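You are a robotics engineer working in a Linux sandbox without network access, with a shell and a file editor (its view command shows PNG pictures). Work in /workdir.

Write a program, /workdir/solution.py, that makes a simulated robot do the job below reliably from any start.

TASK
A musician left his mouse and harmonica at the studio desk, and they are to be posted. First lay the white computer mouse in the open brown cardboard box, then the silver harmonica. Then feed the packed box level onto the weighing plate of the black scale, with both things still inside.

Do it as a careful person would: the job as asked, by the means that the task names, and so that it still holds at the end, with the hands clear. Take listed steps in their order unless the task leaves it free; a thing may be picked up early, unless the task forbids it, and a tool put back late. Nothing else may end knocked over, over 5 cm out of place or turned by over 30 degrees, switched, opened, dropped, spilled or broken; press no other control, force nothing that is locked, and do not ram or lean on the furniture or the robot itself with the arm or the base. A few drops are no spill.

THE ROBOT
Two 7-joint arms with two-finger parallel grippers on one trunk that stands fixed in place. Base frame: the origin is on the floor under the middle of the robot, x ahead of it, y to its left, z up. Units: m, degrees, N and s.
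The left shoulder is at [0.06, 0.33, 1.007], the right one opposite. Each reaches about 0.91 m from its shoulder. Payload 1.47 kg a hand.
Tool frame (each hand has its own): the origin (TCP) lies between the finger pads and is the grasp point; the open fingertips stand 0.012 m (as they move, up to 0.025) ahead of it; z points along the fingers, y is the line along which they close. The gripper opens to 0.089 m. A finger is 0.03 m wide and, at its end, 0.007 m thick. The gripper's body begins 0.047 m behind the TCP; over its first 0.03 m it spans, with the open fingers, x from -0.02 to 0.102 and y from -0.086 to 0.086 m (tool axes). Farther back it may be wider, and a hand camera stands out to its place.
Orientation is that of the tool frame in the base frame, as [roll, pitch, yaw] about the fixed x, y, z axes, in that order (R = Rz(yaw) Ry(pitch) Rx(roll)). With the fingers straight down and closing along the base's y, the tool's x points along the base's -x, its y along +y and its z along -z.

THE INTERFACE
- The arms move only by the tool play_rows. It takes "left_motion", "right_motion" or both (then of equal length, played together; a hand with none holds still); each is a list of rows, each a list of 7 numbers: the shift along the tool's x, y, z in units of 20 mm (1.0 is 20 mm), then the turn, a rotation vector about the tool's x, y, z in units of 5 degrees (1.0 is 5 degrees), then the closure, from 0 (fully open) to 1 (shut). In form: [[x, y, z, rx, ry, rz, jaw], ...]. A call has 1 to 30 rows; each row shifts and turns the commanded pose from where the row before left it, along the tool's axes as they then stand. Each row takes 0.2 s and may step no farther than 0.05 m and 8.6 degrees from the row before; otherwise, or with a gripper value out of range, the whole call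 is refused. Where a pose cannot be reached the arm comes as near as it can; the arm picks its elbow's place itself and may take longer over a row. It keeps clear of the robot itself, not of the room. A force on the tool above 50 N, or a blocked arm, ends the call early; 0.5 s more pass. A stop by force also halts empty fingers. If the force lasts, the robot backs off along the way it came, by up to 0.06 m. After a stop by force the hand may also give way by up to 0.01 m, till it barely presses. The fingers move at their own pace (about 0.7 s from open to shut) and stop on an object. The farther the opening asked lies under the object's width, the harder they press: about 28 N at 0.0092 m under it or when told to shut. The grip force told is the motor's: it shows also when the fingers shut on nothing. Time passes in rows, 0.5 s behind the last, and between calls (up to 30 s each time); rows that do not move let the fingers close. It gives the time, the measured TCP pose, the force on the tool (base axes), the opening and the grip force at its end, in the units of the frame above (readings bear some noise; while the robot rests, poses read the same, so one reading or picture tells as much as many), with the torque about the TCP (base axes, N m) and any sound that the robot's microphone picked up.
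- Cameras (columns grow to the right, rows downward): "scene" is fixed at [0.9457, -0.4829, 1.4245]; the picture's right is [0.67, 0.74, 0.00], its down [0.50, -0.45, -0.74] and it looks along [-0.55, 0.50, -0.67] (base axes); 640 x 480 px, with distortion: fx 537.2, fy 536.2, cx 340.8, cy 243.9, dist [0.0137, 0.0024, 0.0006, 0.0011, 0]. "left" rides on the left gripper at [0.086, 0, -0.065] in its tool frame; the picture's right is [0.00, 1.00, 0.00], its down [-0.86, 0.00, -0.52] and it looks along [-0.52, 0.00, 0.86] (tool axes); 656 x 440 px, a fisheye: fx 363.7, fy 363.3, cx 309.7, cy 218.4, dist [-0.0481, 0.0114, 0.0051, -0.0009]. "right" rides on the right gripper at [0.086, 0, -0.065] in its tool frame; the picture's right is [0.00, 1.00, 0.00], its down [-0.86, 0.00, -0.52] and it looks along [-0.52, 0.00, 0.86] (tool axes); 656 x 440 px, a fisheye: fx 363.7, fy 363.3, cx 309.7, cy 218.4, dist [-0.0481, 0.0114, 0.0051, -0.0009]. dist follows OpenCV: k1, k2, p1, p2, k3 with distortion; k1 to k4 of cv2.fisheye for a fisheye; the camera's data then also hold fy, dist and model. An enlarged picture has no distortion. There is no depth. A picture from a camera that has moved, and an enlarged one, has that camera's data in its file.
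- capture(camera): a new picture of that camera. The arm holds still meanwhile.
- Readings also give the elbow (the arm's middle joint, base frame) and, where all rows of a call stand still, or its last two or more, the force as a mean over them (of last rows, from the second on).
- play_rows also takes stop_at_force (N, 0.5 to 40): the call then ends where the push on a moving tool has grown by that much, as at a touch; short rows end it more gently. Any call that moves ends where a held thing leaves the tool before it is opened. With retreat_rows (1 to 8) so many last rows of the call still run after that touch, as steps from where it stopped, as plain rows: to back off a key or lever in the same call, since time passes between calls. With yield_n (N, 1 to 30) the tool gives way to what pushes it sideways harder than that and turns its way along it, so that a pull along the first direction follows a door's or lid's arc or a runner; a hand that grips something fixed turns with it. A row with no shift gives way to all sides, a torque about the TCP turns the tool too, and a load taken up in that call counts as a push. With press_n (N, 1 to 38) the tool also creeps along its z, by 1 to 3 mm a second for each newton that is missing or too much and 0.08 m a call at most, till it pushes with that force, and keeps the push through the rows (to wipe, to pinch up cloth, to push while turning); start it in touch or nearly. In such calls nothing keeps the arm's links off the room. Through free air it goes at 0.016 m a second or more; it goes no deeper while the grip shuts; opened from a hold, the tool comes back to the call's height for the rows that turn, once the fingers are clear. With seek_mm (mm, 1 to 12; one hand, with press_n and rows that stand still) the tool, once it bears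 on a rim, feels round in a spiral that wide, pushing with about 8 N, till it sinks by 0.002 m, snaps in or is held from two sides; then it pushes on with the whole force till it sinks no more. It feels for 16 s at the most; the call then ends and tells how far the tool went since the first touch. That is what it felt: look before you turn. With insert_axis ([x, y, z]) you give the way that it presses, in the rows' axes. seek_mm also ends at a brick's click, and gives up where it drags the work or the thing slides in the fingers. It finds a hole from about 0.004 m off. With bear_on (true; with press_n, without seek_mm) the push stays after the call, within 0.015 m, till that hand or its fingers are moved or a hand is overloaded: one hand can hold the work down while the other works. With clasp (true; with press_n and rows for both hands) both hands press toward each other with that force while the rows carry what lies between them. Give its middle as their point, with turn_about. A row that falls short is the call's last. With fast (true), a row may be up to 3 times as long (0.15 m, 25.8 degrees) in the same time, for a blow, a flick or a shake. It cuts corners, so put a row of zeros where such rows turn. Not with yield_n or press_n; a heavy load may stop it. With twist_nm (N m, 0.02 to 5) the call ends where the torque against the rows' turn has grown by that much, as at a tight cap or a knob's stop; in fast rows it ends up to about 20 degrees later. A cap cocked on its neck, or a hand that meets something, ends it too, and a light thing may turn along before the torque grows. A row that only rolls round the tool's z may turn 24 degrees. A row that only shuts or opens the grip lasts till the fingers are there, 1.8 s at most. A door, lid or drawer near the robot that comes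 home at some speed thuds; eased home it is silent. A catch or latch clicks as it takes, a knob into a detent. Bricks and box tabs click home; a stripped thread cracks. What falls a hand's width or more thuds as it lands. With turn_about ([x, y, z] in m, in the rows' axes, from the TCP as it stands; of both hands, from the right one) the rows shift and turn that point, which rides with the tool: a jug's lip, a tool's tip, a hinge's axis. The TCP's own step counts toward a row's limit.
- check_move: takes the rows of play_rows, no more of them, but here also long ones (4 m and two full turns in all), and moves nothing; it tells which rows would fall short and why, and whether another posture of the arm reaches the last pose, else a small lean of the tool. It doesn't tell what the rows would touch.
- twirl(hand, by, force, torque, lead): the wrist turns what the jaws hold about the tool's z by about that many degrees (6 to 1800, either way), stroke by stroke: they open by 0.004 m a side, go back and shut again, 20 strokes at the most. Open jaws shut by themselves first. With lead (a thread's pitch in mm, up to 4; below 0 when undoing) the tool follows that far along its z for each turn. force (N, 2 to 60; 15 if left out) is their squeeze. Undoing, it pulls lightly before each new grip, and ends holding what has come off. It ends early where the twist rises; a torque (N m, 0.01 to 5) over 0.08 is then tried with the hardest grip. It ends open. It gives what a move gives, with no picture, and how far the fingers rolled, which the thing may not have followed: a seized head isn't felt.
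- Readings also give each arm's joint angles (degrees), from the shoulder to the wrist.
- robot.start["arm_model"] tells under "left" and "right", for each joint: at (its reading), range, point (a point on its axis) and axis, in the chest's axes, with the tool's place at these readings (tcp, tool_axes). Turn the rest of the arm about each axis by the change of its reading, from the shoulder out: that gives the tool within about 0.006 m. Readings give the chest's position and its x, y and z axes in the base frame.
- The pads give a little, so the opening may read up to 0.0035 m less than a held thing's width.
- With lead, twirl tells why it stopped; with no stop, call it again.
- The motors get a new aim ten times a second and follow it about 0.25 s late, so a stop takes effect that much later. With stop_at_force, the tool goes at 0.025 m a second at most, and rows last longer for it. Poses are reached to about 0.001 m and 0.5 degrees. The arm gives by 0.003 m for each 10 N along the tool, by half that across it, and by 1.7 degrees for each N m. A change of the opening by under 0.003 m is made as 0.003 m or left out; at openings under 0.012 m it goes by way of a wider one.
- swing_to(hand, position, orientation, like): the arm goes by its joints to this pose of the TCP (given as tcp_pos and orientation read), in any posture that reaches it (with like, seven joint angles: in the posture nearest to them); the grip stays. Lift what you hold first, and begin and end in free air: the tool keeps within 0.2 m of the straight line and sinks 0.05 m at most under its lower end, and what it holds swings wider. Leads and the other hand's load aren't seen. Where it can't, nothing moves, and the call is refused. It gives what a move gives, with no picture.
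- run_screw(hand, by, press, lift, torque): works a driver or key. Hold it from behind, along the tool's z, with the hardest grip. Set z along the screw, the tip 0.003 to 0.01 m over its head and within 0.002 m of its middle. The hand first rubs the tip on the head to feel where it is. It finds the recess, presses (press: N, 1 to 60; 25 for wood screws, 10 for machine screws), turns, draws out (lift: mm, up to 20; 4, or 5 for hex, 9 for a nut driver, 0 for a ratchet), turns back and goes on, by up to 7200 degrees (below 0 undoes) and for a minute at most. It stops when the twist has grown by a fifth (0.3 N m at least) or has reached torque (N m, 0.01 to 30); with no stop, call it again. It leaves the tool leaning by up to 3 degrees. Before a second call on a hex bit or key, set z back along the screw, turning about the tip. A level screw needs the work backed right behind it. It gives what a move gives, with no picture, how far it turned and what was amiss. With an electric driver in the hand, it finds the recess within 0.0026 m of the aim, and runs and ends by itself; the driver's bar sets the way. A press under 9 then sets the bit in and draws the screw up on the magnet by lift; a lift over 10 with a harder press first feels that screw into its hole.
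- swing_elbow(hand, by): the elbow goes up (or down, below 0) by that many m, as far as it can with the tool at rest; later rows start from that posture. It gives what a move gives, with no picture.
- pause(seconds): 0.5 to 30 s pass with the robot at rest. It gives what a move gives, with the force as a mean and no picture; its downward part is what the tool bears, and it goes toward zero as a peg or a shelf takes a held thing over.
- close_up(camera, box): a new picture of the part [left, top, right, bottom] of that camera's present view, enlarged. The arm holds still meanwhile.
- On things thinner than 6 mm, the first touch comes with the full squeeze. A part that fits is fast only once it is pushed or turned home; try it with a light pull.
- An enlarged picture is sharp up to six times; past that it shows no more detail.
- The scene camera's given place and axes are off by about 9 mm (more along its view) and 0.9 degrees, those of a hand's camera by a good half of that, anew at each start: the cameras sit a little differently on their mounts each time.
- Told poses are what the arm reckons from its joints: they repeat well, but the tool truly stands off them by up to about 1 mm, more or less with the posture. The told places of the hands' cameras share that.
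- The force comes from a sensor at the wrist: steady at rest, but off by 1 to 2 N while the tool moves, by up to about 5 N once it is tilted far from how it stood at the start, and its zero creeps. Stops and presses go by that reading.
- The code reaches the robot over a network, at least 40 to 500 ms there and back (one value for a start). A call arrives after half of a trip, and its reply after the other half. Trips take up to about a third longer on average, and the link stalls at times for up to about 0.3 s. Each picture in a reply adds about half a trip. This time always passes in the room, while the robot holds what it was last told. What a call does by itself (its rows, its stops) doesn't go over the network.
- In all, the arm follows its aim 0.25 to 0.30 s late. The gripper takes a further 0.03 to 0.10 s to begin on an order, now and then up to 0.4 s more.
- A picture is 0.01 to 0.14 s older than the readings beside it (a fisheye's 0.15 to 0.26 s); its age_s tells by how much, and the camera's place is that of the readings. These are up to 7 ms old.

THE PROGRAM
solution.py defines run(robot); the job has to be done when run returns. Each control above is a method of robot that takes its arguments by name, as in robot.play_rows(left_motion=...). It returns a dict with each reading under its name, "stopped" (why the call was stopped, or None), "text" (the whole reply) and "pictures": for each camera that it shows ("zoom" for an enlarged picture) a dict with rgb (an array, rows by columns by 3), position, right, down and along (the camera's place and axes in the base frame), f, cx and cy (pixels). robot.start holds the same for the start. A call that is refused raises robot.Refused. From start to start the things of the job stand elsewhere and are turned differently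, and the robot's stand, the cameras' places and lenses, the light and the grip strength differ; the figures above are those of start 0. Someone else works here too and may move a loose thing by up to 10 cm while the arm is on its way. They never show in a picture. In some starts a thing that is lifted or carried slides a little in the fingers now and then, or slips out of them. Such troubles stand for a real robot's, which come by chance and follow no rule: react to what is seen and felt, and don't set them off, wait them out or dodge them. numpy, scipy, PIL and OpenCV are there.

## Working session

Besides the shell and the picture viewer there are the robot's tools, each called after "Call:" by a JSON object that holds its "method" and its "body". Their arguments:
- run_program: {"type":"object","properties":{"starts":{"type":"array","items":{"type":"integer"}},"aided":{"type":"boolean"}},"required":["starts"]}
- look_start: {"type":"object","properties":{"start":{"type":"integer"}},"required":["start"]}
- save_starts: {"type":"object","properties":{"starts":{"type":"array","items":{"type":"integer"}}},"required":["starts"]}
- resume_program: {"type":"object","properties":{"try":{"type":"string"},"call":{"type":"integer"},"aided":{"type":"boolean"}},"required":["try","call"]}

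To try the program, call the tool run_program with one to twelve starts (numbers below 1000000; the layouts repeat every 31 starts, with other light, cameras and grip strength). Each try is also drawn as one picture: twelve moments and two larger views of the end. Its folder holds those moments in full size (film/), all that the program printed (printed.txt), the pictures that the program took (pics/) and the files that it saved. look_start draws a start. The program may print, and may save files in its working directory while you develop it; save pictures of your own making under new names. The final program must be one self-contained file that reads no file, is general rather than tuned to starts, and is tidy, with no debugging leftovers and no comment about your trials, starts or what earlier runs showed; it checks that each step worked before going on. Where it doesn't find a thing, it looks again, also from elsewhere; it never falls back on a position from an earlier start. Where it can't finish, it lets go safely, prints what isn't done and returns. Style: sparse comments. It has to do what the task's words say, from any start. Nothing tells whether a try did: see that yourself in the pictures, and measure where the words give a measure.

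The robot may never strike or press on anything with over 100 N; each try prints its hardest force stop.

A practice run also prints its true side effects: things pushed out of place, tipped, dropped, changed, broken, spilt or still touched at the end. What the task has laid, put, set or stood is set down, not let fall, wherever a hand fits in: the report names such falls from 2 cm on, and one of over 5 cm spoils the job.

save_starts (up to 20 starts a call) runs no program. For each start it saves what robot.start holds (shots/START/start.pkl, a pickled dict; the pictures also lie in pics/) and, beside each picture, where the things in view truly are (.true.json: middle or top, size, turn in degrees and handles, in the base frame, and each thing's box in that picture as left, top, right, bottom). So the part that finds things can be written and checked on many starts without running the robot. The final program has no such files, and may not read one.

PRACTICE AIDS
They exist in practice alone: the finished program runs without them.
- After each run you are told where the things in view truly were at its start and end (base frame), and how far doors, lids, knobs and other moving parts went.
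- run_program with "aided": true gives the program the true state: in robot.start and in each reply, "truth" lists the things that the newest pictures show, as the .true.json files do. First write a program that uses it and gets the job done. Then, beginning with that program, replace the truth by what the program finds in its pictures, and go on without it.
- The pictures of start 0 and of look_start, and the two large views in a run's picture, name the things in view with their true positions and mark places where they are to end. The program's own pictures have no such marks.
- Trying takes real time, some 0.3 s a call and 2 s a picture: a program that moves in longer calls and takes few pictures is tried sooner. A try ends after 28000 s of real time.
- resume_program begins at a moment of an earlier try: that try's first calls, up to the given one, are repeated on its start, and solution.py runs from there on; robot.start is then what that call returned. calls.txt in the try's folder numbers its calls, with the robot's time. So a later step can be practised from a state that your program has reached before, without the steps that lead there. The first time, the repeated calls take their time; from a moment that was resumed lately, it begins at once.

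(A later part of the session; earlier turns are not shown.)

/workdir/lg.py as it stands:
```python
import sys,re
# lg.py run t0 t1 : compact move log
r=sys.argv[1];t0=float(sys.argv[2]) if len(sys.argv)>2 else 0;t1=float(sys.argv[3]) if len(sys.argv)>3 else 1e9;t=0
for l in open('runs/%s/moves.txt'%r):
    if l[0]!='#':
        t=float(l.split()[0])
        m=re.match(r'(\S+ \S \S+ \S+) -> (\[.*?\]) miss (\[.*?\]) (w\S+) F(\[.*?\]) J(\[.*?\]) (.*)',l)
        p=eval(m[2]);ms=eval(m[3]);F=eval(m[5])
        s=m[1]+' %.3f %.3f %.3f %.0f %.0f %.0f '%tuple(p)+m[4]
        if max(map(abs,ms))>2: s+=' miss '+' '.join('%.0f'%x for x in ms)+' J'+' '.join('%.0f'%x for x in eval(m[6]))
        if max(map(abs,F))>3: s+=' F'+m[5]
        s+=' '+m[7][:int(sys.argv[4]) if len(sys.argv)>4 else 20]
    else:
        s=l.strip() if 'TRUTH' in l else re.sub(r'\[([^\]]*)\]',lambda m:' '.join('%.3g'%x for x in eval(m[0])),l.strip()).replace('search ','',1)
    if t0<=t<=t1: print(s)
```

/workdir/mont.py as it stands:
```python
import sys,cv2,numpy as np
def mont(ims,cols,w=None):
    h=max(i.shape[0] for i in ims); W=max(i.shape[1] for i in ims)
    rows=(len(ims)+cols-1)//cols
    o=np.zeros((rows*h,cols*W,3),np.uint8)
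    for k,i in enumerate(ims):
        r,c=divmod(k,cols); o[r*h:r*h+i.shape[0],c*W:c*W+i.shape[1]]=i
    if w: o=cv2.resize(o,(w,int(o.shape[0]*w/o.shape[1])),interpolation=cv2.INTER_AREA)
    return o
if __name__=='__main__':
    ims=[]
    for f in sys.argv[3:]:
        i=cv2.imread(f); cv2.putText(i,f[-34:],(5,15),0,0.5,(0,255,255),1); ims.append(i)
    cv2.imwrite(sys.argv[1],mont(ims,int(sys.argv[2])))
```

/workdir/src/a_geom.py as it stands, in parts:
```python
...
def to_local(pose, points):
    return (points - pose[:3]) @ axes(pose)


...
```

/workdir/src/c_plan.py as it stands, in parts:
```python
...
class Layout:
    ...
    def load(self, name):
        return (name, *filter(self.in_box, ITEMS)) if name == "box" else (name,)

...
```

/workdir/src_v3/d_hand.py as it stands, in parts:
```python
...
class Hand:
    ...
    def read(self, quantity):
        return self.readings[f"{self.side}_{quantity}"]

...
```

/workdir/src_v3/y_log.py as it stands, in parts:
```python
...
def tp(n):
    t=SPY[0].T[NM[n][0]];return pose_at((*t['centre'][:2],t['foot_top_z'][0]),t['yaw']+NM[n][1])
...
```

```bash
cd /workdir && for s in 69 67 71; do echo == $s; python3 lg.py 016_start$s 40 400 70 | grep -v -e travel -e '# box' -e '# scale' -e look_from -e ' rise ' -e close_in -e 'search_desk' | grep -e carry -e 'take n1 ' -e lower -e confirm| cut -c1-170 | head -22; done
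```

```text
== 69
44.0 l carry n17 0.447 0.033 0.841 32 -0 -0 w0.0582 
45.4 l carry n1 0.450 0.035 0.842 32 -0 -0 w0.0582 
50.7 l lower n24 0.448 0.034 0.787 32 -0 -0 w0.0582 miss -1 -0 4 -0 -0 -0 J28 20 10 124 -6 36 73 stopped in row 24 (left hand): the force on the tool changed by as muc
# harmonica confirm look 15 0.684 -0.208 0.76 64.5 0 0 q0.90 seen1.00 ERR -3 0 0 1
79.3 r take n1 0.683 -0.210 0.843 64 11 -5 w0.0416 
84.9 r take n1 0.683 -0.211 0.791 65 11 -5 w0.0253 F[-1.2, -0.8, 3.5] 
86.6 r carry n17 0.650 -0.183 0.844 59 10 -6 w0.0067 miss 166 -154 -1 27 3 4 J20 29 -9 101 18 43 -60 stopped in row 6 (right hand): the held thing left the tool; the comm
# harmonica confirm look 19 0.676 -0.206 0.76 81.4 0 0 q0.88 seen1.00 ERR -4 0 0 -1
116.8 r take n1 0.676 -0.206 0.789 81 -0 -0 w0.0250 
119.2 r carry n22 0.576 -0.206 0.842 69 0 -0 w0.0070 miss 89 -179 -0 36 0 -0 J26 20 -13 113 6 47 -60 stopped in row 9 (right hand): the held thing left the tool; the comm
# harmonica confirm look 23 0.627 -0.204 0.76 106 0 0 q0.83 seen1.00 ERR 0 4 0 0
# harmonica confirm look 27 0.692 -0.151 0.76 106 0 0 q0.87 seen1.00 ERR -2 3 0 1
191.4 r take n1 0.685 -0.124 0.792 -74 -12 -4 w0.0253 
192.8 r carry n25 0.670 -0.118 0.847 -67 -11 -4 w0.0090 miss 207 -77 2 -99 -17 6 J31 42 -12 78 -4 61 91 stopped in row 5 (right hand): the held thing left the tool; the c
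# harmonica confirm look 31 0.693 -0.152 0.76 113 0 0 q0.88 seen1.00 ERR -1 4 0 -1
233.4 r take n1 0.687 -0.138 0.790 -67 -11 -5 w0.0253 
239.0 r carry n25 0.474 -0.035 0.844 32 6 -10 w0.0253 
240.4 r carry n1 0.472 -0.036 0.845 32 6 -10 w0.0253 
245.3 r lower n24 0.473 -0.035 0.793 32 7 -10 w0.0253 miss 1 1 7 0 0 -0 J23 18 12 131 -12 19 12 stopped in row 22 (right hand): the force on the tool changed by as mu
268.1 r take n1 0.416 -0.051 0.843 122 0 0 w0.0237 
272.9 r take n1 0.416 -0.052 0.794 122 0 0 w0.0029 
276.7 r carry n16 0.444 -0.324 0.833 90 -0 -0 w0.0029 
== 67
# mouse confirm look 10 0.514 0.226 0.76 13.8 0 0 q0.94 seen1.00 ERR -1 1 -3 2
46.1 l take n1 0.511 0.224 0.842 14 2 -12 w0.0780 
52.5 l take n1 0.511 0.226 0.791 14 3 -12 w0.0584 
57.1 l carry n17 0.458 -0.022 0.844 25 5 -11 w0.0580 
59.6 l carry n1 0.459 -0.018 0.844 27 5 -11 w0.0580 
64.8 l lower n23 0.460 -0.020 0.793 27 5 -11 w0.0580 miss 1 -1 7 0 0 -0 J31 25 14 117 -29 38 93 stopped in row 20 (left hand): the force on the tool changed by as muc
# harmonica confirm look 15 0.7 -0.12 0.76 4.4 0 0 q0.91 seen1.00 ERR -1 1 0 -2
# harmonica confirm look 19 0.7 -0.118 0.76 7.07 0 0 q0.87 seen1.00 ERR -1 3 0 1
131.7 r take n1 0.670 -0.121 0.844 7 3 -24 w0.0660 
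138.9 r take n1 0.670 -0.123 0.793 7 3 -24 w0.0248 
140.9 r carry n15 0.636 -0.119 0.847 10 4 -24 w0.0085 miss 171 -21 0 -14 -6 -2 J16 24 4 116 -19 18 26 stopped in row 6 (right hand): the held thing left the tool; the com
# harmonica confirm look 23 0.69 -0.114 0.76 24.4 0 0 q0.88 seen1.00 ERR -2 4 0 0
180.8 r take n1 0.674 -0.122 0.793 24 10 -22 w0.0248 
184.9 r carry n15 0.475 -0.094 0.847 25 10 -21 w0.0248 
187.4 r carry n1 0.473 -0.091 0.846 25 10 -22 w0.0248 
192.3 r lower n24 0.474 -0.091 0.797 25 10 -22 w0.0248 miss 1 0 8 -0 0 -0 J35 12 -9 146 -25 -2 28 stopped in row 19 (right hand): the force on the tool changed by as mu
231.4 r take n1 0.514 -0.127 0.794 26 0 -0 w0.0032 
235.7 r carry n16 0.513 -0.394 0.833 -1 -0 0 w0.0028 
247.8 r carry n1 0.513 -0.394 0.834 -1 0 -0 w0.0028 
251.7 r lower n17 0.513 -0.393 0.812 -1 0 -0 w0.0028 miss -0 1 9 -0 0 -0 J17 13 -26 131 9 38 -14 stopped in row 14 (right hand): the force on the tool changed by as mu
== 71
41.7 l take n1 0.507 0.173 0.789 12 -0 0 w0.0581 
45.2 l carry n15 0.443 -0.022 0.841 46 0 0 w0.0459 miss 1 3 -0 -1 0 0 J36 19 7 115 -3 46 91 stopped in row 15 (left hand): the held thing left the tool; the comma
79.5 r take n1 0.457 0.015 0.823 43 1 0 w0.0562 
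81.1 r carry n9 0.457 0.010 0.866 44 -4 4 w0.0459 miss 1 21 20 -2 14 -12 J29 21 13 107 -5 59 0 stopped in row 5 (right hand): the held thing left the tool; the comma
110.0 l take n1 0.459 0.016 0.823 -135 8 -7 w0.0562 
112.8 l carry n11 0.456 -0.011 0.847 -134 -17 17 w0.0562 
114.4 l carry n1 0.456 -0.010 0.847 -132 -18 16 w0.0562 
118.6 l lower n23 0.455 -0.010 0.800 -132 -17 16 w0.0562 miss -0 -0 11 0 0 -0 J22 27 11 112 25 48 -117 stopped in row 17 (left hand): the force on the tool changed by as 
# harmonica confirm look 23 0.682 -0.166 0.76 134 0 0 q0.91 seen1.00 ERR 1 1 0 -1
144.5 r take n1 0.682 -0.166 0.789 133 0 0 w0.0252 
149.6 r carry n22 0.496 -0.074 0.841 46 -0 0 w0.0252 
151.0 r carry n1 0.498 -0.077 0.842 46 0 -0 w0.0252 
155.5 r lower n24 0.498 -0.078 0.792 47 -0 -0 w0.0252 miss 0 -1 8 0 -0 -0 J38 22 -8 120 4 38 -20 stopped in row 19 (right hand): the force on the tool changed by as mu
182.9 r take n1 0.431 -0.115 0.794 136 -0 0 w0.0030 
187.0 r carry n17 0.441 -0.372 0.833 90 -0 0 w0.0030 
196.5 r carry n1 0.441 -0.372 0.833 90 0 0 w0.0030 
199.8 r lower n16 0.442 -0.372 0.812 90 -0 -0 w0.0030 miss 0 -0 9 0 -0 -0 J14 0 -20 146 0 34 -96 stopped in row 13 (right hand): the force on the tool changed by as mu
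```

View /workdir/runs/016_start67/film.png

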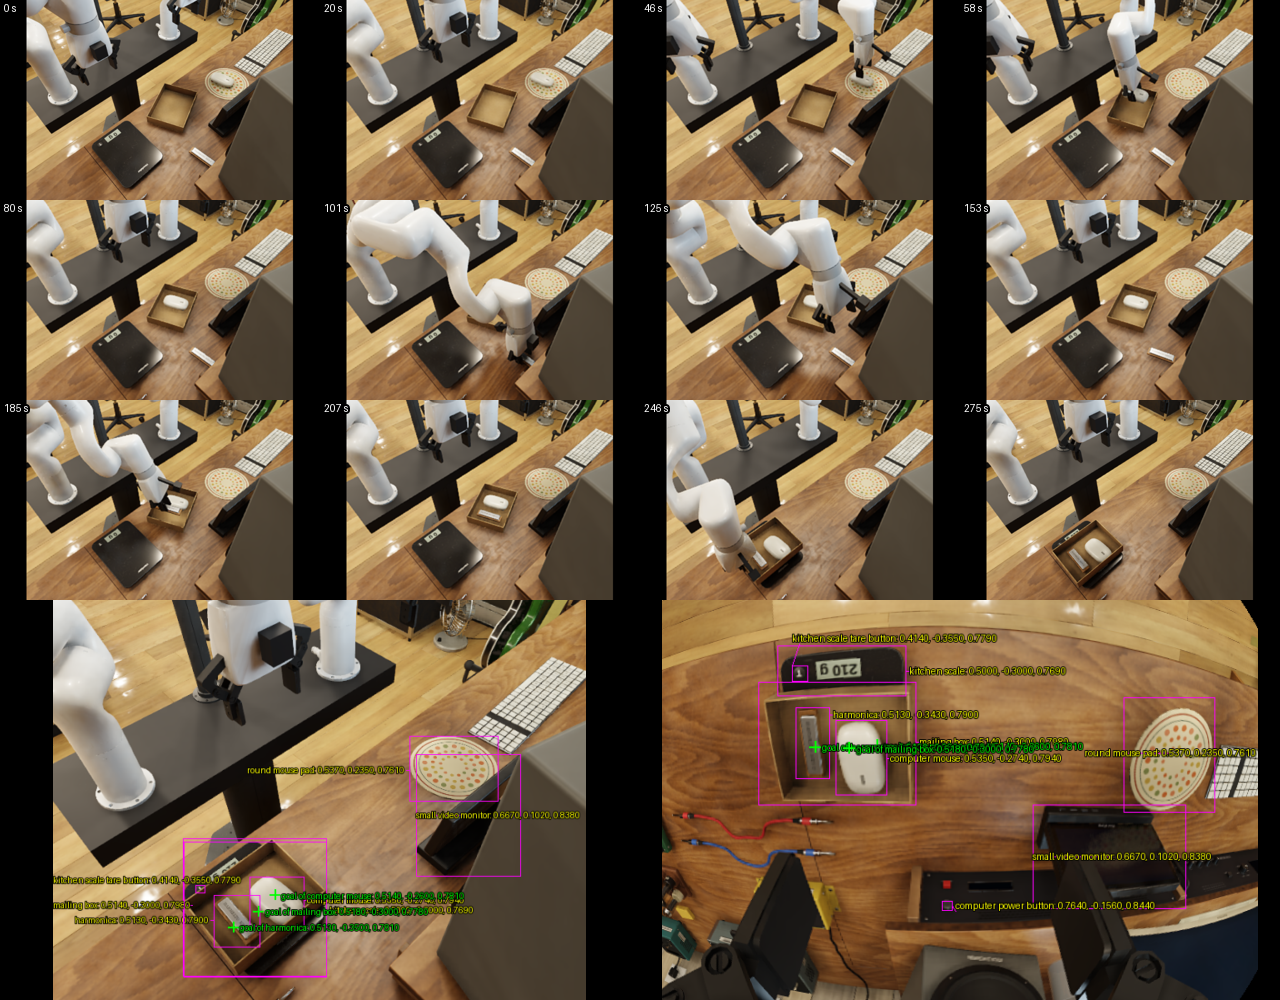

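```bash
cd /workdir && cat > t31.py <<'E'
exec(open('data.py').read())
for r in sorted(glob.glob('runs/%s*'%sys.argv[1])):
    o=[];last=None
    for f in sorted(glob.glob(r+'/look*.pkl'))[8:]:
        d=pickle.load(open(f,'rb'));T=d['truth']
        if 'mailing box' not in T: continue
        b=T['mailing box']
        if d['tags'][0]=='confirm_scale': o.append('tilt %s z %.3f'%(b.get('tilt'),b['centre'][2]))
        if len(sys.argv)>2:
            m=np.round(to_local(tp(T,'box'),np.array(T['computer mouse']['centre']))*1000);print(d['t'],d['tags'][0],m,T['computer mouse']['yaw']-b['yaw'])
    print(r[5:],o)
E
python3 t31.py 016; python3 t31.py 016_start67 v
```

```text
016_start46 ['tilt 0 z 0.821']
016_start62 ['tilt 0 z 0.820']
016_start63 ['tilt 2 z 0.816']
016_start64 ['tilt 0 z 0.822']
016_start65 ['tilt 1 z 0.821']
016_start66 ['tilt 1 z 0.818']
016_start67 ['tilt 1 z 0.818']
016_start68 ['tilt 0 z 0.821']
016_start69 ['tilt 0 z 0.819']
016_start70 ['tilt 1 z 0.819']
016_start71 ['tilt 0 z 0.819']
016_start72 ['tilt 0 z 0.818']
19.6 look_from [-224.  155.   16.] -14.0
22.6 look_from [-224.  155.   16.] -14.0
43.6 confirm [-224.  155.   16.] -14.0
50.0 take [-224.  155.   16.] -14.0
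57.1 confirm [-27.  -0.  67.] -3.0
76.8 look_from [-27.   2.  16.] 0.0
80.3 look_from [-27.   2.  16.] 0.0
94.8 confirm [-27.   2.  16.] 0.0
101.0 take [-27.   2.  16.] 0.0
109.0 look_from [-27.   2.  16.] 0.0
112.6 look_from [-27.   2.  16.] 0.0
128.5 confirm [-27.   2.  16.] 0.0
136.4 take [-27.   2.  16.] 0.0
152.2 look_from [-27.   2.  16.] 0.0
155.6 look_from [-27.   2.  16.] 0.0
171.8 confirm [-27.   2.  16.] 0.0
178.3 take [-27.   2.  16.] 0.0
184.9 confirm [-27.   2.  16.] 0.0
203.2 look_from [-27.   2.  16.] 0.0
207.2 look_from [-27.   2.  16.] 0.0
222.4 confirm [-27.   2.  16.] 0.0
228.9 take [-27.   2.  16.] 0.0
245.6 confirm_scale [-26.  22.  17.] 6.0
265.2 look_from [-26.  21.  16.] 6.0
273.7 look_from [-26.  21.  16.] 6.0
016_start67 ['tilt 1 z 0.818']
```

Call:
{"method": "run_program", "body": {"starts": [73,74,75,76,77,78,79,80,81,82,83,84], "aided": true}}

```text
start 73: the program ran to its end; ended at 168 s after 81 calls; force stops 0; side effects: none; picture: runs/017_start73/film.png
truly, at the start (base frame, m): computer mouse middle [0.565, 0.225, 0.776], turned -78.0 degrees; mailing box top [0.534, -0.071, 0.763], turned 153.0 degrees; harmonica middle [0.728, -0.279, 0.769], turned -173.0 degrees; mailing box middle [0.534, -0.071, 0.78], turned 153.0 degrees; kitchen scale pan top [0.568, -0.3, 0.778], turned -90.0 degrees; small video monitor middle [0.717, 0.102, 0.838], turned -92.0 degrees; round mouse pad middle [0.587, 0.235, 0.761], turned -90.0 degrees; kitchen scale tare button middle [0.464, -0.355, 0.779], slid to -0.0 (shut 0.0, open 0.002); kitchen scale middle [0.55, -0.3, 0.769], turned -90.0 degrees; computer power button middle [0.814, -0.156, 0.844], slid to -0.0 (shut 0.0, open 0.003); pen cup middle [0.95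, 0.065, 0.94], turned -90.0 degrees; computer record button middle [0.814, -0.156, 0.797], slid to -0.0 (shut 0.0, open 0.003)
truly, at the end (base frame, m): computer mouse middle [0.571, -0.277, 0.794], turned -89.0 degrees; mailing box top [0.565, -0.304, 0.781], turned 90.0 degrees; harmonica middle [0.568, -0.345, 0.79], turned -180.0 degrees; mailing box middle [0.565, -0.304, 0.798], turned 90.0 degrees; kitchen scale pan top [0.568, -0.3, 0.778], turned -90.0 degrees; round mouse pad middle [0.587, 0.235, 0.761], turned -90.0 degrees; kitchen scale middle [0.55, -0.3, 0.769], turned -90.0 degrees; small video monitor middle [0.717, 0.102, 0.838], turned -92.0 degrees; kitchen scale tare button middle [0.464, -0.355, 0.779], slid to -0.0 (shut 0.0, open 0.002); computer power button middle [0.814, -0.156, 0.844], slid to -0.0 (shut 0.0, open 0.003)
truly, parts that move: kitchen scale tare button slides from 0 (shut) to 2 (open) mm: -0 at the start, -0 to -0 on the way, -0 at the end; computer power button slides from 0 (shut) to 3 (open) mm: -0 at the start, -0 to -0 on the way, -0 at the end; computer record button slides from 0 (shut) to 3 (open) mm: -0 at the start, -0 to -0 on the way, -0 at the end; modeller power button slides from 0 (shut) to 3 (open) mm: -0 at the start, -0 to -0 on the way, -0 at the end; modeller level knob turns from 0 (shut) to 270 (open) degrees: 135 at the start, 135 to 135 on the way, 135 at the end; modeller treble knob turns from 0 (shut) to 270 (open) degrees: 135 at the start, 135 to 135 on the way, 135 at the end; modeller bass knob turns from 0 (shut) to 270 (open) degrees: 135 at the start, 135 to 135 on the way, 135 at the end; modeller store button slides from 0 (shut) to 3 (open) mm: -0 at the start, -0 to -0 on the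 way, -0 at the end
Done.
cpu 22 looks 25

start 74: the program ran to its end; ended at 210 s after 94 calls; force stops 0; side effects: none; picture: runs/017_start74/film.png
truly, at the start (base frame, m): computer mouse middle [0.565, 0.225, 0.776], turned -78.0 degrees; mailing box top [0.565, -0.083, 0.763], turned 86.0 degrees; harmonica middle [0.705, -0.054, 0.769], turned -21.0 degrees; mailing box middle [0.565, -0.083, 0.78], turned 86.0 degrees; kitchen scale pan top [0.568, -0.3, 0.778], turned -90.0 degrees; kitchen scale tare button middle [0.464, -0.355, 0.779], slid to -0.0 (shut 0.0, open 0.002); kitchen scale middle [0.55, -0.3, 0.769], turned -90.0 degrees; round mouse pad middle [0.587, 0.235, 0.761], turned -90.0 degrees; small video monitor middle [0.717, 0.102, 0.838], turned -92.0 degrees
truly, at the end (base frame, m): computer mouse middle [0.593, -0.274, 0.794], turned -82.0 degrees; mailing box top [0.572, -0.302, 0.781], turned 90.0 degrees; harmonica middle [0.571, -0.345, 0.79], turned 2.0 degrees; mailing box middle [0.572, -0.302, 0.798], turned 90.0 degrees; kitchen scale pan top [0.568, -0.3, 0.778], turned -90.0 degrees; kitchen scale middle [0.55, -0.3, 0.769], turned -90.0 degrees; round mouse pad middle [0.587, 0.235, 0.761], turned -90.0 degrees; small video monitor middle [0.717, 0.102, 0.838], turned -92.0 degrees; kitchen scale tare button middle [0.464, -0.355, 0.779], slid to -0.0 (shut 0.0, open 0.002); computer power button middle [0.814, -0.156, 0.844], slid to -0.0 (shut 0.0, open 0.003)
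truly, parts that move: kitchen scale tare button slides from 0 (shut) to 2 (open) mm: -0 at the start, -0 to -0 on the way, -0 at the end; computer power button slides from 0 (shut) to 3 (open) mm: -0 at the start, -0 to -0 on the way, -0 at the end; modeller power button slides from 0 (shut) to 3 (open) mm: -0 at the start, -0 to -0 on the way, -0 at the end; modeller level knob turns from 0 (shut) to 270 (open) degrees: 135 at the start, 135 to 135 on the way, 135 at the end; modeller treble knob turns from 0 (shut) to 270 (open) degrees: 135 at the start, 135 to 135 on the way, 135 at the end; modeller bass knob turns from 0 (shut) to 270 (open) degrees: 135 at the start, 135 to 135 on the way, 135 at the end; modeller store button slides from 0 (shut) to 3 (open) mm: -0 at the start, -0 to -0 on the way, -0 at the end; modeller drive knob turns from 0 (shut) to 270 (open) degrees: 135 at the start, 135 to 135 on the way, 135 at the end
Done.
cpu 30 looks 28

start 75: the program ran to its end; ended at 359 s after 121 calls; force stops 0; side effects: none; picture: runs/017_start75/film.png
truly, at the start (base frame, m): computer mouse middle [0.565, 0.225, 0.776], turned -78.0 degrees; mailing box top [0.498, -0.002, 0.763], turned 74.0 degrees; harmonica middle [0.735, -0.154, 0.769], turned 77.0 degrees; mailing box middle [0.498, -0.002, 0.78], turned 74.0 degrees; kitchen scale pan top [0.568, -0.3, 0.778], turned -90.0 degrees; kitchen scale tare button middle [0.464, -0.355, 0.779], slid to -0.0 (shut 0.0, open 0.002); kitchen scale middle [0.55, -0.3, 0.769], turned -90.0 degrees; round mouse pad middle [0.587, 0.235, 0.761], turned -90.0 degrees; first red patch lead plug middle [0.71, -0.373, 0.766], turned -1.0 degrees; small video monitor middle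 [0.717, 0.102, 0.838], turned -92.0 degrees; computer power button middle [0.814, -0.156, 0.844], slid to -0.0 (shut 0.0, open 0.003); computer record button middle [0.814, -0.156, 0.797], slid to -0.0 (shut 0.0, open 0.003); first blue patch lead plug middle [0.78, -0.383, 0.766], turned -1.0 degrees
truly, at the end (base frame, m): computer mouse middle [0.573, -0.281, 0.794], turned -92.0 degrees; mailing box top [0.569, -0.308, 0.781], turned 90.0 degrees; harmonica middle [0.579, -0.349, 0.79], turned 180.0 degrees; mailing box middle [0.569, -0.308, 0.798], turned 90.0 degrees; kitchen scale pan top [0.568, -0.3, 0.778], turned -90.0 degrees; small video monitor middle [0.717, 0.102, 0.838], turned -92.0 degrees; computer power button middle [0.814, -0.156, 0.844], slid to -0.0 (shut 0.0, open 0.003); computer record button middle [0.814, -0.156, 0.797], slid to -0.0 (shut 0.0, open 0.003); kitchen scale middle [0.55, -0.3, 0.769], turned -90.0 degrees; pen cup middle [0.95, 0.065, 0.94], turned -90.0 degrees; right monitor speaker middle [0.991, -0.125, 1.092], turned -104.0 degrees; round mouse pad middle [0.587, 0.235, 0.761], turned -90.0 degrees; kitchen scale tare button middle [0.464, -0.355, 0.779], slid to -0.0 (shut 0.0, open 0.002)
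truly, parts that move: kitchen scale tare button slides from 0 (shut) to 2 (open) mm: -0 at the start, -0 to -0 on the way, -0 at the end; computer power button slides from 0 (shut) to 3 (open) mm: -0 at the start, -0 to -0 on the way, -0 at the end; computer record button slides from 0 (shut) to 3 (open) mm: -0 at the start, -0 to -0 on the way, -0 at the end; modeller power button slides from 0 (shut) to 3 (open) mm: -0 at the start, -0 to -0 on the way, -0 at the end; modeller level knob turns from 0 (shut) to 270 (open) degrees: 135 at the start, 135 to 135 on the way, 135 at the end; modeller treble knob turns from 0 (shut) to 270 (open) degrees: 135 at the start, 135 to 135 on the way, 135 at the end; modeller bass knob turns from 0 (shut) to 270 (open) degrees: 135 at the start, 135 to 135 on the way, 135 at the end; modeller store button slides from 0 (shut) to 3 (open) mm: -0 at the start, -0 to -0 on the way, -0 at the end
Looking again: the harmonica slipped out of the fingers.
Done.
cpu 115 looks 35

start 76: the program ran to its end; ended at 267 s after 115 calls; force stops 0; side effects: none; picture: runs/017_start76/film.png
truly, at the start (base frame, m): computer mouse middle [0.565, 0.275, 0.776], turned -78.0 degrees; mailing box top [0.504, 0.029, 0.763], turned -12.0 degrees; harmonica middle [0.673, -0.011, 0.769], turned -32.0 degrees; mailing box middle [0.504, 0.029, 0.78], turned -12.0 degrees; kitchen scale pan top [0.568, -0.25, 0.778], turned -90.0 degrees; kitchen scale middle [0.55, -0.25, 0.769], turned -90.0 degrees; kitchen scale tare button middle [0.464, -0.305, 0.779], slid to -0.0 (shut 0.0, open 0.002); round mouse pad middle [0.587, 0.285, 0.761], turned -90.0 degrees; small video monitor middle [0.717, 0.152, 0.838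], turned -92.0 degrees; first red patch lead plug middle [0.71, -0.323, 0.766], turned -1.0 degrees; computer power button middle [0.814, -0.106, 0.844], slid to -0.0 (shut 0.0, open 0.003); first blue patch lead plug middle [0.78, -0.333, 0.766], turned -1.0 degrees; computer record button middle [0.814, -0.106, 0.797], slid to -0.0 (shut 0.0, open 0.003); modeller power button middle [0.814, 0.392, 0.799], slid to -0.0 (shut 0.0, open 0.003); red patch lead middle [0.73, -0.49, 0.764]; modeller level knob middle [0.809, 0.431, 0.789], turned to 135.0 degrees (shut 0.0, open 270.0)
truly, at the end (base frame, m): computer mouse middle [0.575, -0.28, 0.794], turned -91.0 degrees; mailing box top [0.567, -0.253, 0.781], turned -90.0 degrees; harmonica middle [0.569, -0.204, 0.79], turned -1.0 degrees; mailing box middle [0.567, -0.253, 0.798], turned -90.0 degrees; kitchen scale pan top [0.568, -0.25, 0.778], turned -90.0 degrees; kitchen scale middle [0.55, -0.25, 0.769], turned -90.0 degrees; kitchen scale tare button middle [0.464, -0.305, 0.779], slid to -0.0 (shut 0.0, open 0.002); small video monitor middle [0.717, 0.152, 0.838], turned -92.0 degrees; round mouse pad middle [0.587, 0.285, 0.761], turned -90.0 degrees; computer power button middle [0.814, -0.106, 0.844], slid to -0.0 (shut 0.0, open 0.003)
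truly, parts that move: kitchen scale tare button slides from 0 (shut) to 2 (open) mm: -0 at the start, -0 to -0 on the way, -0 at the end; computer power button slides from 0 (shut) to 3 (open) mm: -0 at the start, -0 to -0 on the way, -0 at the end; computer record button slides from 0 (shut) to 3 (open) mm: -0 at the start, -0 to -0 on the way, -0 at the end; modeller power button slides from 0 (shut) to 3 (open) mm: -0 at the start, -0 to -0 on the way, -0 at the end; modeller level knob turns from 0 (shut) to 270 (open) degrees: 135 at the start, 135 to 135 on the way, 135 at the end; modeller treble knob turns from 0 (shut) to 270 (open) degrees: 135 at the start, 135 to 135 on the way, 135 at the end; modeller bass knob turns from 0 (shut) to 270 (open) degrees: 135 at the start, 135 to 135 on the way, 135 at the end; modeller store button slides from 0 (shut) to 3 (open) mm: -0 at the start, -0 to -0 on the way, -0 at the end
Looking again: the mouse slipped out of the fingers.
Looking again: the box slipped out of the fingers.
Done.
cpu 35 looks 33

start 77: the program ran to its end; ended at 176 s after 80 calls; force stops 0; side effects: none; picture: runs/017_start77/film.png
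truly, at the start (base frame, m): computer mouse middle [0.565, 0.175, 0.776], turned -78.0 degrees; mailing box top [0.558, -0.045, 0.763], turned 91.0 degrees; harmonica middle [0.755, -0.325, 0.769], turned -62.0 degrees; mailing box middle [0.558, -0.045, 0.78], turned 91.0 degrees; kitchen scale pan top [0.568, -0.35, 0.778], turned -90.0 degrees; kitchen scale tare button middle [0.464, -0.405, 0.779], slid to -0.0 (shut 0.0, open 0.002); kitchen scale middle [0.55, -0.35, 0.769], turned -90.0 degrees; round mouse pad middle [0.587, 0.185, 0.761], turned -90.0 degrees; first red patch lead plug middle [0.71, -0.423, 0.766], turned -1.0 degrees; small video monitor middle [0.717, 0.052, 0.838], turned -92.0 degrees; computer power button middle [0.814, -0.206, 0.844], slid to -0.0 (shut 0.0, open 0.003)
truly, at the end (base frame, m): computer mouse middle [0.568, -0.323, 0.794], turned -88.0 degrees; mailing box top [0.567, -0.35, 0.781], turned 90.0 degrees; harmonica middle [0.566, -0.397, 0.79], turned -1.0 degrees; mailing box middle [0.567, -0.35, 0.798], turned 90.0 degrees; kitchen scale pan top [0.568, -0.35, 0.778], turned -90.0 degrees; round mouse pad middle [0.587, 0.185, 0.761], turned -90.0 degrees; kitchen scale middle [0.55, -0.35, 0.769], turned -90.0 degrees; small video monitor middle [0.717, 0.052, 0.838], turned -92.0 degrees; kitchen scale tare button middle [0.464, -0.405, 0.779], slid to -0.0 (shut 0.0, open 0.002); computer power button middle [0.814, -0.206, 0.844], slid to -0.0 (shut 0.0, open 0.003)
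truly, parts that move: kitchen scale tare button slides from 0 (shut) to 2 (open) mm: -0 at the start, -0 to -0 on the way, -0 at the end; computer power button slides from 0 (shut) to 3 (open) mm: -0 at the start, -0 to -0 on the way, -0 at the end; modeller power button slides from 0 (shut) to 3 (open) mm: -0 at the start, -0 to -0 on the way, -0 at the end; modeller level knob turns from 0 (shut) to 270 (open) degrees: 135 at the start, 135 to 135 on the way, 135 at the end; modeller treble knob turns from 0 (shut) to 270 (open) degrees: 135 at the start, 135 to 135 on the way, 135 at the end; modeller bass knob turns from 0 (shut) to 270 (open) degrees: 135 at the start, 135 to 135 on the way, 135 at the end; modeller store button slides from 0 (shut) to 3 (open) mm: -0 at the start, -0 to -0 on the way, -0 at the end; modeller drive knob turns from 0 (shut) to 270 (open) degrees: 135 at the start, 135 to 135 on the way, 135 at the end
Done.
cpu 22 looks 25

start 78: the program ran to its end; ended at 423 s after 188 calls; force stops 0; side effects: none; picture: runs/017_start78/film.png
truly, at the start (base frame, m): computer mouse middle [0.565, 0.275, 0.776], turned -78.0 degrees; mailing box top [0.527, 0.05, 0.763], turned 160.0 degrees; harmonica middle [0.762, -0.136, 0.769], turned 46.0 degrees; mailing box middle [0.527, 0.05, 0.78], turned 160.0 degrees; kitchen scale pan top [0.568, -0.25, 0.778], turned -90.0 degrees; kitchen scale middle [0.55, -0.25, 0.769], turned -90.0 degrees; kitchen scale tare button middle [0.464, -0.305, 0.779], slid to -0.0 (shut 0.0, open 0.002); round mouse pad middle [0.587, 0.285, 0.761], turned -90.0 degrees; small video monitor middle [0.717, 0.152, 0.838], turned -92.0 degrees; first red patch lead plug middle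 [0.71, -0.323, 0.766], turned -1.0 degrees; computer power button middle [0.814, -0.106, 0.844], slid to -0.0 (shut 0.0, open 0.003); computer record button middle [0.814, -0.106, 0.797], slid to -0.0 (shut 0.0, open 0.003); first blue patch lead plug middle [0.78, -0.333, 0.766], turned -1.0 degrees; modeller power button middle [0.814, 0.392, 0.799], slid to -0.0 (shut 0.0, open 0.003)
truly, at the end (base frame, m): computer mouse middle [0.563, -0.226, 0.794], turned -90.0 degrees; mailing box top [0.561, -0.253, 0.781], turned 90.0 degrees; harmonica middle [0.559, -0.296, 0.79], turned 1.0 degrees; mailing box middle [0.561, -0.253, 0.798], turned 90.0 degrees; kitchen scale pan top [0.568, -0.25, 0.778], turned -90.0 degrees; kitchen scale middle [0.55, -0.25, 0.769], turned -90.0 degrees; kitchen scale tare button middle [0.464, -0.305, 0.779], slid to -0.0 (shut 0.0, open 0.002); small video monitor middle [0.717, 0.152, 0.838], turned -92.0 degrees; round mouse pad middle [0.587, 0.285, 0.761], turned -90.0 degrees; computer power button middle [0.814, -0.106, 0.844], slid to -0.0 (shut 0.0, open 0.003)
truly, parts that move: kitchen scale tare button slides from 0 (shut) to 2 (open) mm: -0 at the start, -0 to -0 on the way, -0 at the end; computer power button slides from 0 (shut) to 3 (open) mm: -0 at the start, -0 to -0 on the way, -0 at the end; computer record button slides from 0 (shut) to 3 (open) mm: -0 at the start, -0 to -0 on the way, -0 at the end; modeller power button slides from 0 (shut) to 3 (open) mm: -0 at the start, -0 to -0 on the way, -0 at the end; modeller level knob turns from 0 (shut) to 270 (open) degrees: 135 at the start, 135 to 135 on the way, 135 at the end; modeller treble knob turns from 0 (shut) to 270 (open) degrees: 135 at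 the start, 135 to 135 on the way, 135 at the end; modeller bass knob turns from 0 (shut) to 270 (open) degrees: 135 at the start, 135 to 135 on the way, 135 at the end; modeller store button slides from 0 (shut) to 3 (open) mm: -0 at the start, -0 to -0 on the way, -0 at the end
Looking again: there is no way to bring the harmonica to the box.
Looking again: there is no way to bring the harmonica to the box.
Looking again: there is no way to bring the harmonica to the box.
Looking again: there is no way to bring the harmonica to the box.
Looking again: there is no way to bring the harmonica to the box.
Done.
cpu 67 looks 48

start 79: the program ran to its end; ended at 240 s after 115 calls; force stops 0; side effects: none; picture: runs/017_start79/film.png
truly, at the start (base frame, m): computer mouse middle [0.565, 0.275, 0.776], turned -78.0 degrees; mailing box top [0.539, -0.018, 0.763], turned -119.0 degrees; harmonica middle [0.78, -0.145, 0.769], turned 57.0 degrees; mailing box middle [0.539, -0.018, 0.78], turned -119.0 degrees; kitchen scale pan top [0.568, -0.25, 0.778], turned -90.0 degrees; kitchen scale tare button middle [0.464, -0.305, 0.779], slid to -0.0 (shut 0.0, open 0.002); kitchen scale middle [0.55, -0.25, 0.769], turned -90.0 degrees; round mouse pad middle [0.587, 0.285, 0.761], turned -90.0 degrees; small video monitor middle [0.717, 0.152, 0.838], turned -92.0 degrees; first red patch lead plug middle [0.71, -0.323, 0.766], turned -1.0 degrees
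truly, at the end (base frame, m): computer mouse middle [0.572, -0.22, 0.794], turned -90.0 degrees; mailing box top [0.569, -0.25, 0.781], turned -90.0 degrees; harmonica middle [0.569, -0.293, 0.79], turned -179.0 degrees; mailing box middle [0.569, -0.25, 0.798], turned -90.0 degrees; kitchen scale pan top [0.568, -0.25, 0.778], turned -90.0 degrees; kitchen scale middle [0.55, -0.25, 0.769], turned -90.0 degrees; kitchen scale tare button middle [0.464, -0.305, 0.779], slid to -0.0 (shut 0.0, open 0.002); small video monitor middle [0.717, 0.152, 0.838], turned -92.0 degrees; round mouse pad middle [0.587, 0.285, 0.761], turned -90.0 degrees; computer power button middle [0.814, -0.106, 0.844], slid to -0.0 (shut 0.0, open 0.003); first red patch lead plug middle [0.71, -0.323, 0.766], turned -1.0 degrees
truly, parts that move: kitchen scale tare button slides from 0 (shut) to 2 (open) mm: -0 at the start, -0 to -0 on the way, -0 at the end; computer power button slides from 0 (shut) to 3 (open) mm: -0 at the start, -0 to -0 on the way, -0 at the end; modeller level knob turns from 0 (shut) to 270 (open) degrees: 135 at the start, 135 to 135 on the way, 135 at the end; modeller treble knob turns from 0 (shut) to 270 (open) degrees: 135 at the start, 135 to 135 on the way, 135 at the end; modeller bass knob turns from 0 (shut) to 270 (open) degrees: 135 at the start, 135 to 135 on the way, 135 at the end; modeller store button slides from 0 (shut) to 3 (open) mm: -0 at the start, -0 to -0 on the way, -0 at the end; modeller drive knob turns from 0 (shut) to 270 (open) degrees: 135 at the start, 135 to 135 on the way, 135 at the end; modeller preset dial turns from 0 (shut) to 160 (open) degrees: 0 at the start, 0 to 0 on the way, 0 at the end
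Looking again: the harmonica slipped out of the fingers.
Done.
cpu 35 looks 32

start 80: the program ran to its end; ended at 346 s after 134 calls; force stops 0; side effects: none; picture: runs/017_start80/film.png
truly, at the start (base frame, m): computer mouse middle [0.565, 0.225, 0.776], turned -78.0 degrees; mailing box top [0.509, -0.086, 0.763], turned -12.0 degrees; harmonica middle [0.753, -0.161, 0.769], turned -168.0 degrees; mailing box middle [0.509, -0.086, 0.78], turned -12.0 degrees; kitchen scale pan top [0.568, -0.3, 0.778], turned -90.0 degrees; kitchen scale tare button middle [0.464, -0.355, 0.779], slid to -0.0 (shut 0.0, open 0.002); kitchen scale middle [0.55, -0.3, 0.769], turned -90.0 degrees; round mouse pad middle [0.587, 0.235, 0.761], turned -90.0 degrees; small video monitor middle [0.717, 0.102, 0.838], turned -92.0 degrees
truly, at the end (base frame, m): computer mouse middle [0.559, -0.27, 0.794], turned -89.0 degrees; mailing box top [0.567, -0.301, 0.781], turned -90.0 degrees; harmonica middle [0.568, -0.342, 0.79], turned -180.0 degrees; mailing box middle [0.567, -0.301, 0.798], turned -90.0 degrees; kitchen scale pan top [0.568, -0.3, 0.778], turned -90.0 degrees; round mouse pad middle [0.587, 0.235, 0.761], turned -90.0 degrees; kitchen scale tare button middle [0.464, -0.355, 0.779], slid to -0.0 (shut 0.0, open 0.002); curved screen middle [0.945, 0.457, 1.101], turned -90.0 degrees; computer keyboard middle [0.588, 0.562, 0.765], turned -87.0 degrees; kitchen scale middle [0.55, -0.3, 0.769], turned -90.0 degrees; modeller store button middle [0.814, 0.492, 0.839], slid to -0.0 (shut 0.0, open 0.003); modeller power button middle [0.814, 0.342, 0.799], slid to -0.0 (shut 0.0, open 0.003); modeller level knob middle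 [0.809, 0.381, 0.789], turned to 135.0 degrees (shut 0.0, open 270.0); modeller treble knob middle [0.809, 0.413, 0.789], turned to 135.0 degrees (shut 0.0, open 270.0); small video monitor middle [0.717, 0.102, 0.838], turned -92.0 degrees; modeller bass knob middle [0.809, 0.445, 0.789], turned to 135.0 degrees (shut 0.0, open 270.0)
truly, parts that move: kitchen scale tare button slides from 0 (shut) to 2 (open) mm: -0 at the start, -0 to -0 on the way, -0 at the end; computer power button slides from 0 (shut) to 3 (open) mm: -0 at the start, -0 to -0 on the way, -0 at the end; computer record button slides from 0 (shut) to 3 (open) mm: -0 at the start, -0 to -0 on the way, -0 at the end; modeller level knob turns from 0 (shut) to 270 (open) degrees: 135 at the start, 135 to 135 on the way, 135 at the end; modeller treble knob turns from 0 (shut) to 270 (open) degrees: 135 at the start, 135 to 135 on the way, 135 at the end; modeller bass knob turns from 0 (shut) to 270 (open) degrees: 135 at the start, 135 to 135 on the way, 135 at the end; modeller store button slides from 0 (shut) to 3 (open) mm: -0 at the start, -0 to -0 on the way, -0 at the end; modeller drive knob turns from 0 (shut) to 270 (open) degrees: 135 at the start, 135 to 135 on the way, 135 at the end
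Looking again: the harmonica slipped out of the fingers.
Done.
cpu 60 looks 39

start 81: the program ran to its end; ended at 219 s after 100 calls; force stops 0; side effects: none; picture: runs/017_start81/film.png
truly, at the start (base frame, m): computer mouse middle [0.565, 0.175, 0.776], turned -78.0 degrees; mailing box top [0.505, -0.069, 0.763], turned -1.0 degrees; harmonica middle [0.663, -0.165, 0.769], turned -126.0 degrees; mailing box middle [0.505, -0.069, 0.78], turned -1.0 degrees; kitchen scale pan top [0.568, -0.35, 0.778], turned -90.0 degrees; round mouse pad middle [0.587, 0.185, 0.761], turned -90.0 degrees; kitchen scale tare button middle [0.464, -0.405, 0.779], slid to -0.0 (shut 0.0, open 0.002); kitchen scale middle [0.55, -0.35, 0.769], turned -90.0 degrees; small video monitor middle [0.717, 0.052, 0.838], turned -92.0 degrees
truly, at the end (base frame, m): computer mouse middle [0.58, -0.383, 0.794], turned -91.0 degrees; mailing box top [0.569, -0.356, 0.781], turned -90.0 degrees; harmonica middle [0.569, -0.31, 0.79], turned -179.0 degrees; mailing box middle [0.569, -0.356, 0.798], turned -90.0 degrees; kitchen scale pan top [0.568, -0.35, 0.778], turned -90.0 degrees; round mouse pad middle [0.587, 0.185, 0.761], turned -90.0 degrees; kitchen scale middle [0.55, -0.35, 0.769], turned -90.0 degrees; small video monitor middle [0.717, 0.052, 0.838], turned -92.0 degrees; kitchen scale tare button middle [0.464, -0.405, 0.779], slid to -0.0 (shut 0.0, open 0.002); computer power button middle [0.814, -0.206, 0.844], slid to -0.0 (shut 0.0, open 0.003); curved screen middle [0.945, 0.407, 1.101], turned -90.0 degrees
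truly, parts that move: kitchen scale tare button slides from 0 (shut) to 2 (open) mm: -0 at the start, -0 to -0 on the way, -0 at the end; computer power button slides from 0 (shut) to 3 (open) mm: -0 at the start, -0 to -0 on the way, -0 at the end; modeller level knob turns from 0 (shut) to 270 (open) degrees: 135 at the start, 135 to 135 on the way, 135 at the end; modeller treble knob turns from 0 (shut) to 270 (open) degrees: 135 at the start, 135 to 135 on the way, 135 at the end; modeller bass knob turns from 0 (shut) to 270 (open) degrees: 135 at the start, 135 to 135 on the way, 135 at the end; modeller store button slides from 0 (shut) to 3 (open) mm: -0 at the start, -0 to -0 on the way, -0 at the end; modeller drive knob turns from 0 (shut) to 270 (open) degrees: 135 at the start, 135 to 135 on the way, 135 at the end; modeller preset dial turns from 0 (shut) to 160 (open) degrees: 0 at the start, 0 to 0 on the way, 0 at the end
Looking again: the box slipped out of the fingers.
Done.
cpu 28 looks 29

start 82: the program ran to its end; ended at 210 s after 93 calls; force stops 0; side effects: none; picture: runs/017_start82/film.png
truly, at the start (base frame, m): computer mouse middle [0.515, 0.275, 0.776], turned -78.0 degrees; mailing box top [0.452, 0.013, 0.763], turned 35.0 degrees; harmonica middle [0.712, -0.069, 0.769], turned 144.0 degrees; mailing box middle [0.452, 0.013, 0.78], turned 35.0 degrees; kitchen scale pan top [0.518, -0.25, 0.778], turned -90.0 degrees; kitchen scale tare button middle [0.414, -0.305, 0.779], slid to -0.0 (shut 0.0, open 0.002); kitchen scale middle [0.5, -0.25, 0.769], turned -90.0 degrees; small video monitor middle [0.667, 0.152, 0.838], turned -92.0 degrees; round mouse pad middle [0.537, 0.285, 0.761],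 turned -90.0 degrees; first red patch lead plug middle [0.66, -0.323, 0.766], turned -1.0 degrees; computer power button middle [0.764, -0.106, 0.844], slid to -0.0 (shut 0.0, open 0.003); first blue patch lead plug middle [0.73, -0.333, 0.766], turned -1.0 degrees; computer record button middle [0.764, -0.106, 0.797], slid to -0.0 (shut 0.0, open 0.003); red patch lead middle [0.68, -0.49, 0.764]
truly, at the end (base frame, m): computer mouse middle [0.52, -0.222, 0.794], turned -91.0 degrees; mailing box top [0.517, -0.25, 0.781], turned 90.0 degrees; harmonica middle [0.519, -0.293, 0.79], turned -179.0 degrees; mailing box middle [0.517, -0.25, 0.798], turned 90.0 degrees; kitchen scale pan top [0.518, -0.25, 0.778], turned -90.0 degrees; kitchen scale middle [0.5, -0.25, 0.769], turned -90.0 degrees; kitchen scale tare button middle [0.414, -0.305, 0.779], slid to -0.0 (shut 0.0, open 0.002); small video monitor middle [0.667, 0.152, 0.838], turned -92.0 degrees; round mouse pad middle [0.537, 0.285, 0.761], turned -90.0 degrees; computer power button middle [0.764, -0.106, 0.844], slid to -0.0 (shut 0.0, open 0.003); first red patch lead plug middle [0.66, -0.323, 0.766], turned -1.0 degrees
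truly, parts that move: kitchen scale tare button slides from 0 (shut) to 2 (open) mm: -0 at the start, -0 to -0 on the way, -0 at the end; computer power button slides from 0 (shut) to 3 (open) mm: -0 at the start, -0 to -0 on the way, -0 at the end; computer record button slides from 0 (shut) to 3 (open) mm: -0 at the start, -0 to -0 on the way, -0 at the end; modeller level knob turns from 0 (shut) to 270 (open) degrees: 135 at the start, 135 to 135 on the way, 135 at the end; modeller treble knob turns from 0 (shut) to 270 (open) degrees: 135 at the start, 135 to 135 on the way, 135 at the end; modeller bass knob turns from 0 (shut) to 270 (open) degrees: 135 at the start, 135 to 135 on the way, 135 at the end; modeller store button slides from 0 (shut) to 3 (open) mm: -0 at the start, -0 to -0 on the way, -0 at the end; modeller drive knob turns from 0 (shut) to 270 (open) degrees: 135 at the start, 135 to 135 on the way, 135 at the end
Looking again: the harmonica does not seem to be between the fingers.
Done.
cpu 25 looks 29

start 83: the program ran to its end; ended at 193 s after 82 calls; force stops 0; side effects: none; picture: runs/017_start83/film.png
truly, at the start (base frame, m): computer mouse middle [0.565, 0.225, 0.776], turned -78.0 degrees; mailing box top [0.545, -0.004, 0.763], turned -123.0 degrees; harmonica middle [0.669, -0.164, 0.769], turned 166.0 degrees; mailing box middle [0.545, -0.004, 0.78], turned -123.0 degrees; kitchen scale pan top [0.568, -0.3, 0.778], turned -90.0 degrees; kitchen scale tare button middle [0.464, -0.355, 0.779], slid to -0.0 (shut 0.0, open 0.002); kitchen scale middle [0.55, -0.3, 0.769], turned -90.0 degrees; round mouse pad middle [0.587, 0.235, 0.761], turned -90.0 degrees; small video monitor middle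 [0.717, 0.102, 0.838], turned -92.0 degrees; computer power button middle [0.814, -0.156, 0.844], slid to -0.0 (shut 0.0, open 0.003); first red patch lead plug middle [0.71, -0.373, 0.766], turned -1.0 degrees
truly, at the end (base frame, m): computer mouse middle [0.577, -0.275, 0.794], turned -90.0 degrees; mailing box top [0.573, -0.303, 0.781], turned -90.0 degrees; harmonica middle [0.574, -0.348, 0.79], turned -179.0 degrees; mailing box middle [0.573, -0.303, 0.798], turned -90.0 degrees; kitchen scale pan top [0.568, -0.3, 0.778], turned -90.0 degrees; small video monitor middle [0.717, 0.102, 0.838], turned -92.0 degrees; computer power button middle [0.814, -0.156, 0.844], slid to -0.0 (shut 0.0, open 0.003); computer record button middle [0.814, -0.156, 0.797], slid to -0.0 (shut 0.0, open 0.003); kitchen scale middle [0.55, -0.3, 0.769], turned -90.0 degrees; pen cup middle [0.95, 0.065, 0.94], turned -90.0 degrees; right monitor speaker middle [0.991, -0.125, 1.092], turned -104.0 degrees; round mouse pad middle [0.587, 0.235, 0.761], turned -90.0 degrees; kitchen scale tare button middle [0.464, -0.355, 0.779], slid to -0.0 (shut 0.0, open 0.002)
truly, parts that move: kitchen scale tare button slides from 0 (shut) to 2 (open) mm: -0 at the start, -0 to -0 on the way, -0 at the end; computer power button slides from 0 (shut) to 3 (open) mm: -0 at the start, -0 to -0 on the way, -0 at the end; modeller power button slides from 0 (shut) to 3 (open) mm: -0 at the start, -0 to -0 on the way, -0 at the end; modeller level knob turns from 0 (shut) to 270 (open) degrees: 135 at the start, 135 to 135 on the way, 135 at the end; modeller treble knob turns from 0 (shut) to 270 (open) degrees: 135 at the start, 135 to 135 on the way, 135 at the end; modeller bass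 knob turns from 0 (shut) to 270 (open) degrees: 135 at the start, 135 to 135 on the way, 135 at the end; modeller store button slides from 0 (shut) to 3 (open) mm: -0 at the start, -0 to -0 on the way, -0 at the end; modeller drive knob turns from 0 (shut) to 270 (open) degrees: 135 at the start, 135 to 135 on the way, 135 at the end
Done.
cpu 25 looks 26

start 84: the program ran to its end; ended at 193 s after 82 calls; force stops 0; side effects: none; picture: runs/017_start84/film.png
truly, at the start (base frame, m): computer mouse middle [0.515, 0.225, 0.776], turned -78.0 degrees; mailing box top [0.485, 0.013, 0.763], turned 180.0 degrees; harmonica middle [0.666, -0.197, 0.769], turned 60.0 degrees; mailing box middle [0.485, 0.013, 0.78], turned 180.0 degrees; kitchen scale pan top [0.518, -0.3, 0.778], turned -90.0 degrees; round mouse pad middle [0.537, 0.235, 0.761], turned -90.0 degrees; small video monitor middle [0.667, 0.102, 0.838], turned -92.0 degrees; kitchen scale tare button middle [0.414, -0.355, 0.779], slid to -0.0 (shut 0.0, open 0.002); kitchen scale middle [0.5, -0.3, 0.769], turned -90.0 degrees; first red patch lead plug middle [0.66, -0.373, 0.766], turned -1.0 degrees; computer power button middle [0.764, -0.156, 0.844], slid to -0.0 (shut 0.0, open 0.003); modeller level knob middle [0.759, 0.381, 0.789], turned to 135.0 degrees (shut 0.0, open 270.0)
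truly, at the end (base frame, m): computer mouse middle [0.518, -0.324, 0.794], turned -91.0 degrees; mailing box top [0.518, -0.299, 0.781], turned 90.0 degrees; harmonica middle [0.517, -0.254, 0.79], turned 0.0 degrees; mailing box middle [0.518, -0.299, 0.798], turned 90.0 degrees; kitchen scale pan top [0.518, -0.3, 0.778], turned -90.0 degrees; round mouse pad middle [0.537, 0.235, 0.761], turned -90.0 degrees; kitchen scale middle [0.5, -0.3, 0.769], turned -90.0 degrees; small video monitor middle [0.667, 0.102, 0.838], turned -92.0 degrees; kitchen scale tare button middle [0.414, -0.355, 0.779], slid to -0.0 (shut 0.0, open 0.002); computer power button middle [0.764, -0.156, 0.844], slid to -0.0 (shut 0.0, open 0.003)
truly, parts that move: kitchen scale tare button slides from 0 (shut) to 2 (open) mm: -0 at the start, -0 to -0 on the way, -0 at the end; computer power button slides from 0 (shut) to 3 (open) mm: -0 at the start, -0 to -0 on the way, -0 at the end; modeller level knob turns from 0 (shut) to 270 (open) degrees: 135 at the start, 135 to 135 on the way, 135 at the end; modeller treble knob turns from 0 (shut) to 270 (open) degrees: 135 at the start, 135 to 135 on the way, 135 at the end; modeller bass knob turns from 0 (shut) to 270 (open) degrees: 135 at the start, 135 to 135 on the way, 135 at the end; modeller store button slides from 0 (shut) to 3 (open) mm: -0 at the start, -0 to -0 on the way, -0 at the end; modeller drive knob turns from 0 (shut) to 270 (open) degrees: 135 at the start, 135 to 135 on the way, 135 at the end; modeller preset dial turns from 0 (shut) to 160 (open) degrees: 0 at the start, 0 to 0 on the way, 0 at the end
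Done.
cpu 24 looks 25
```

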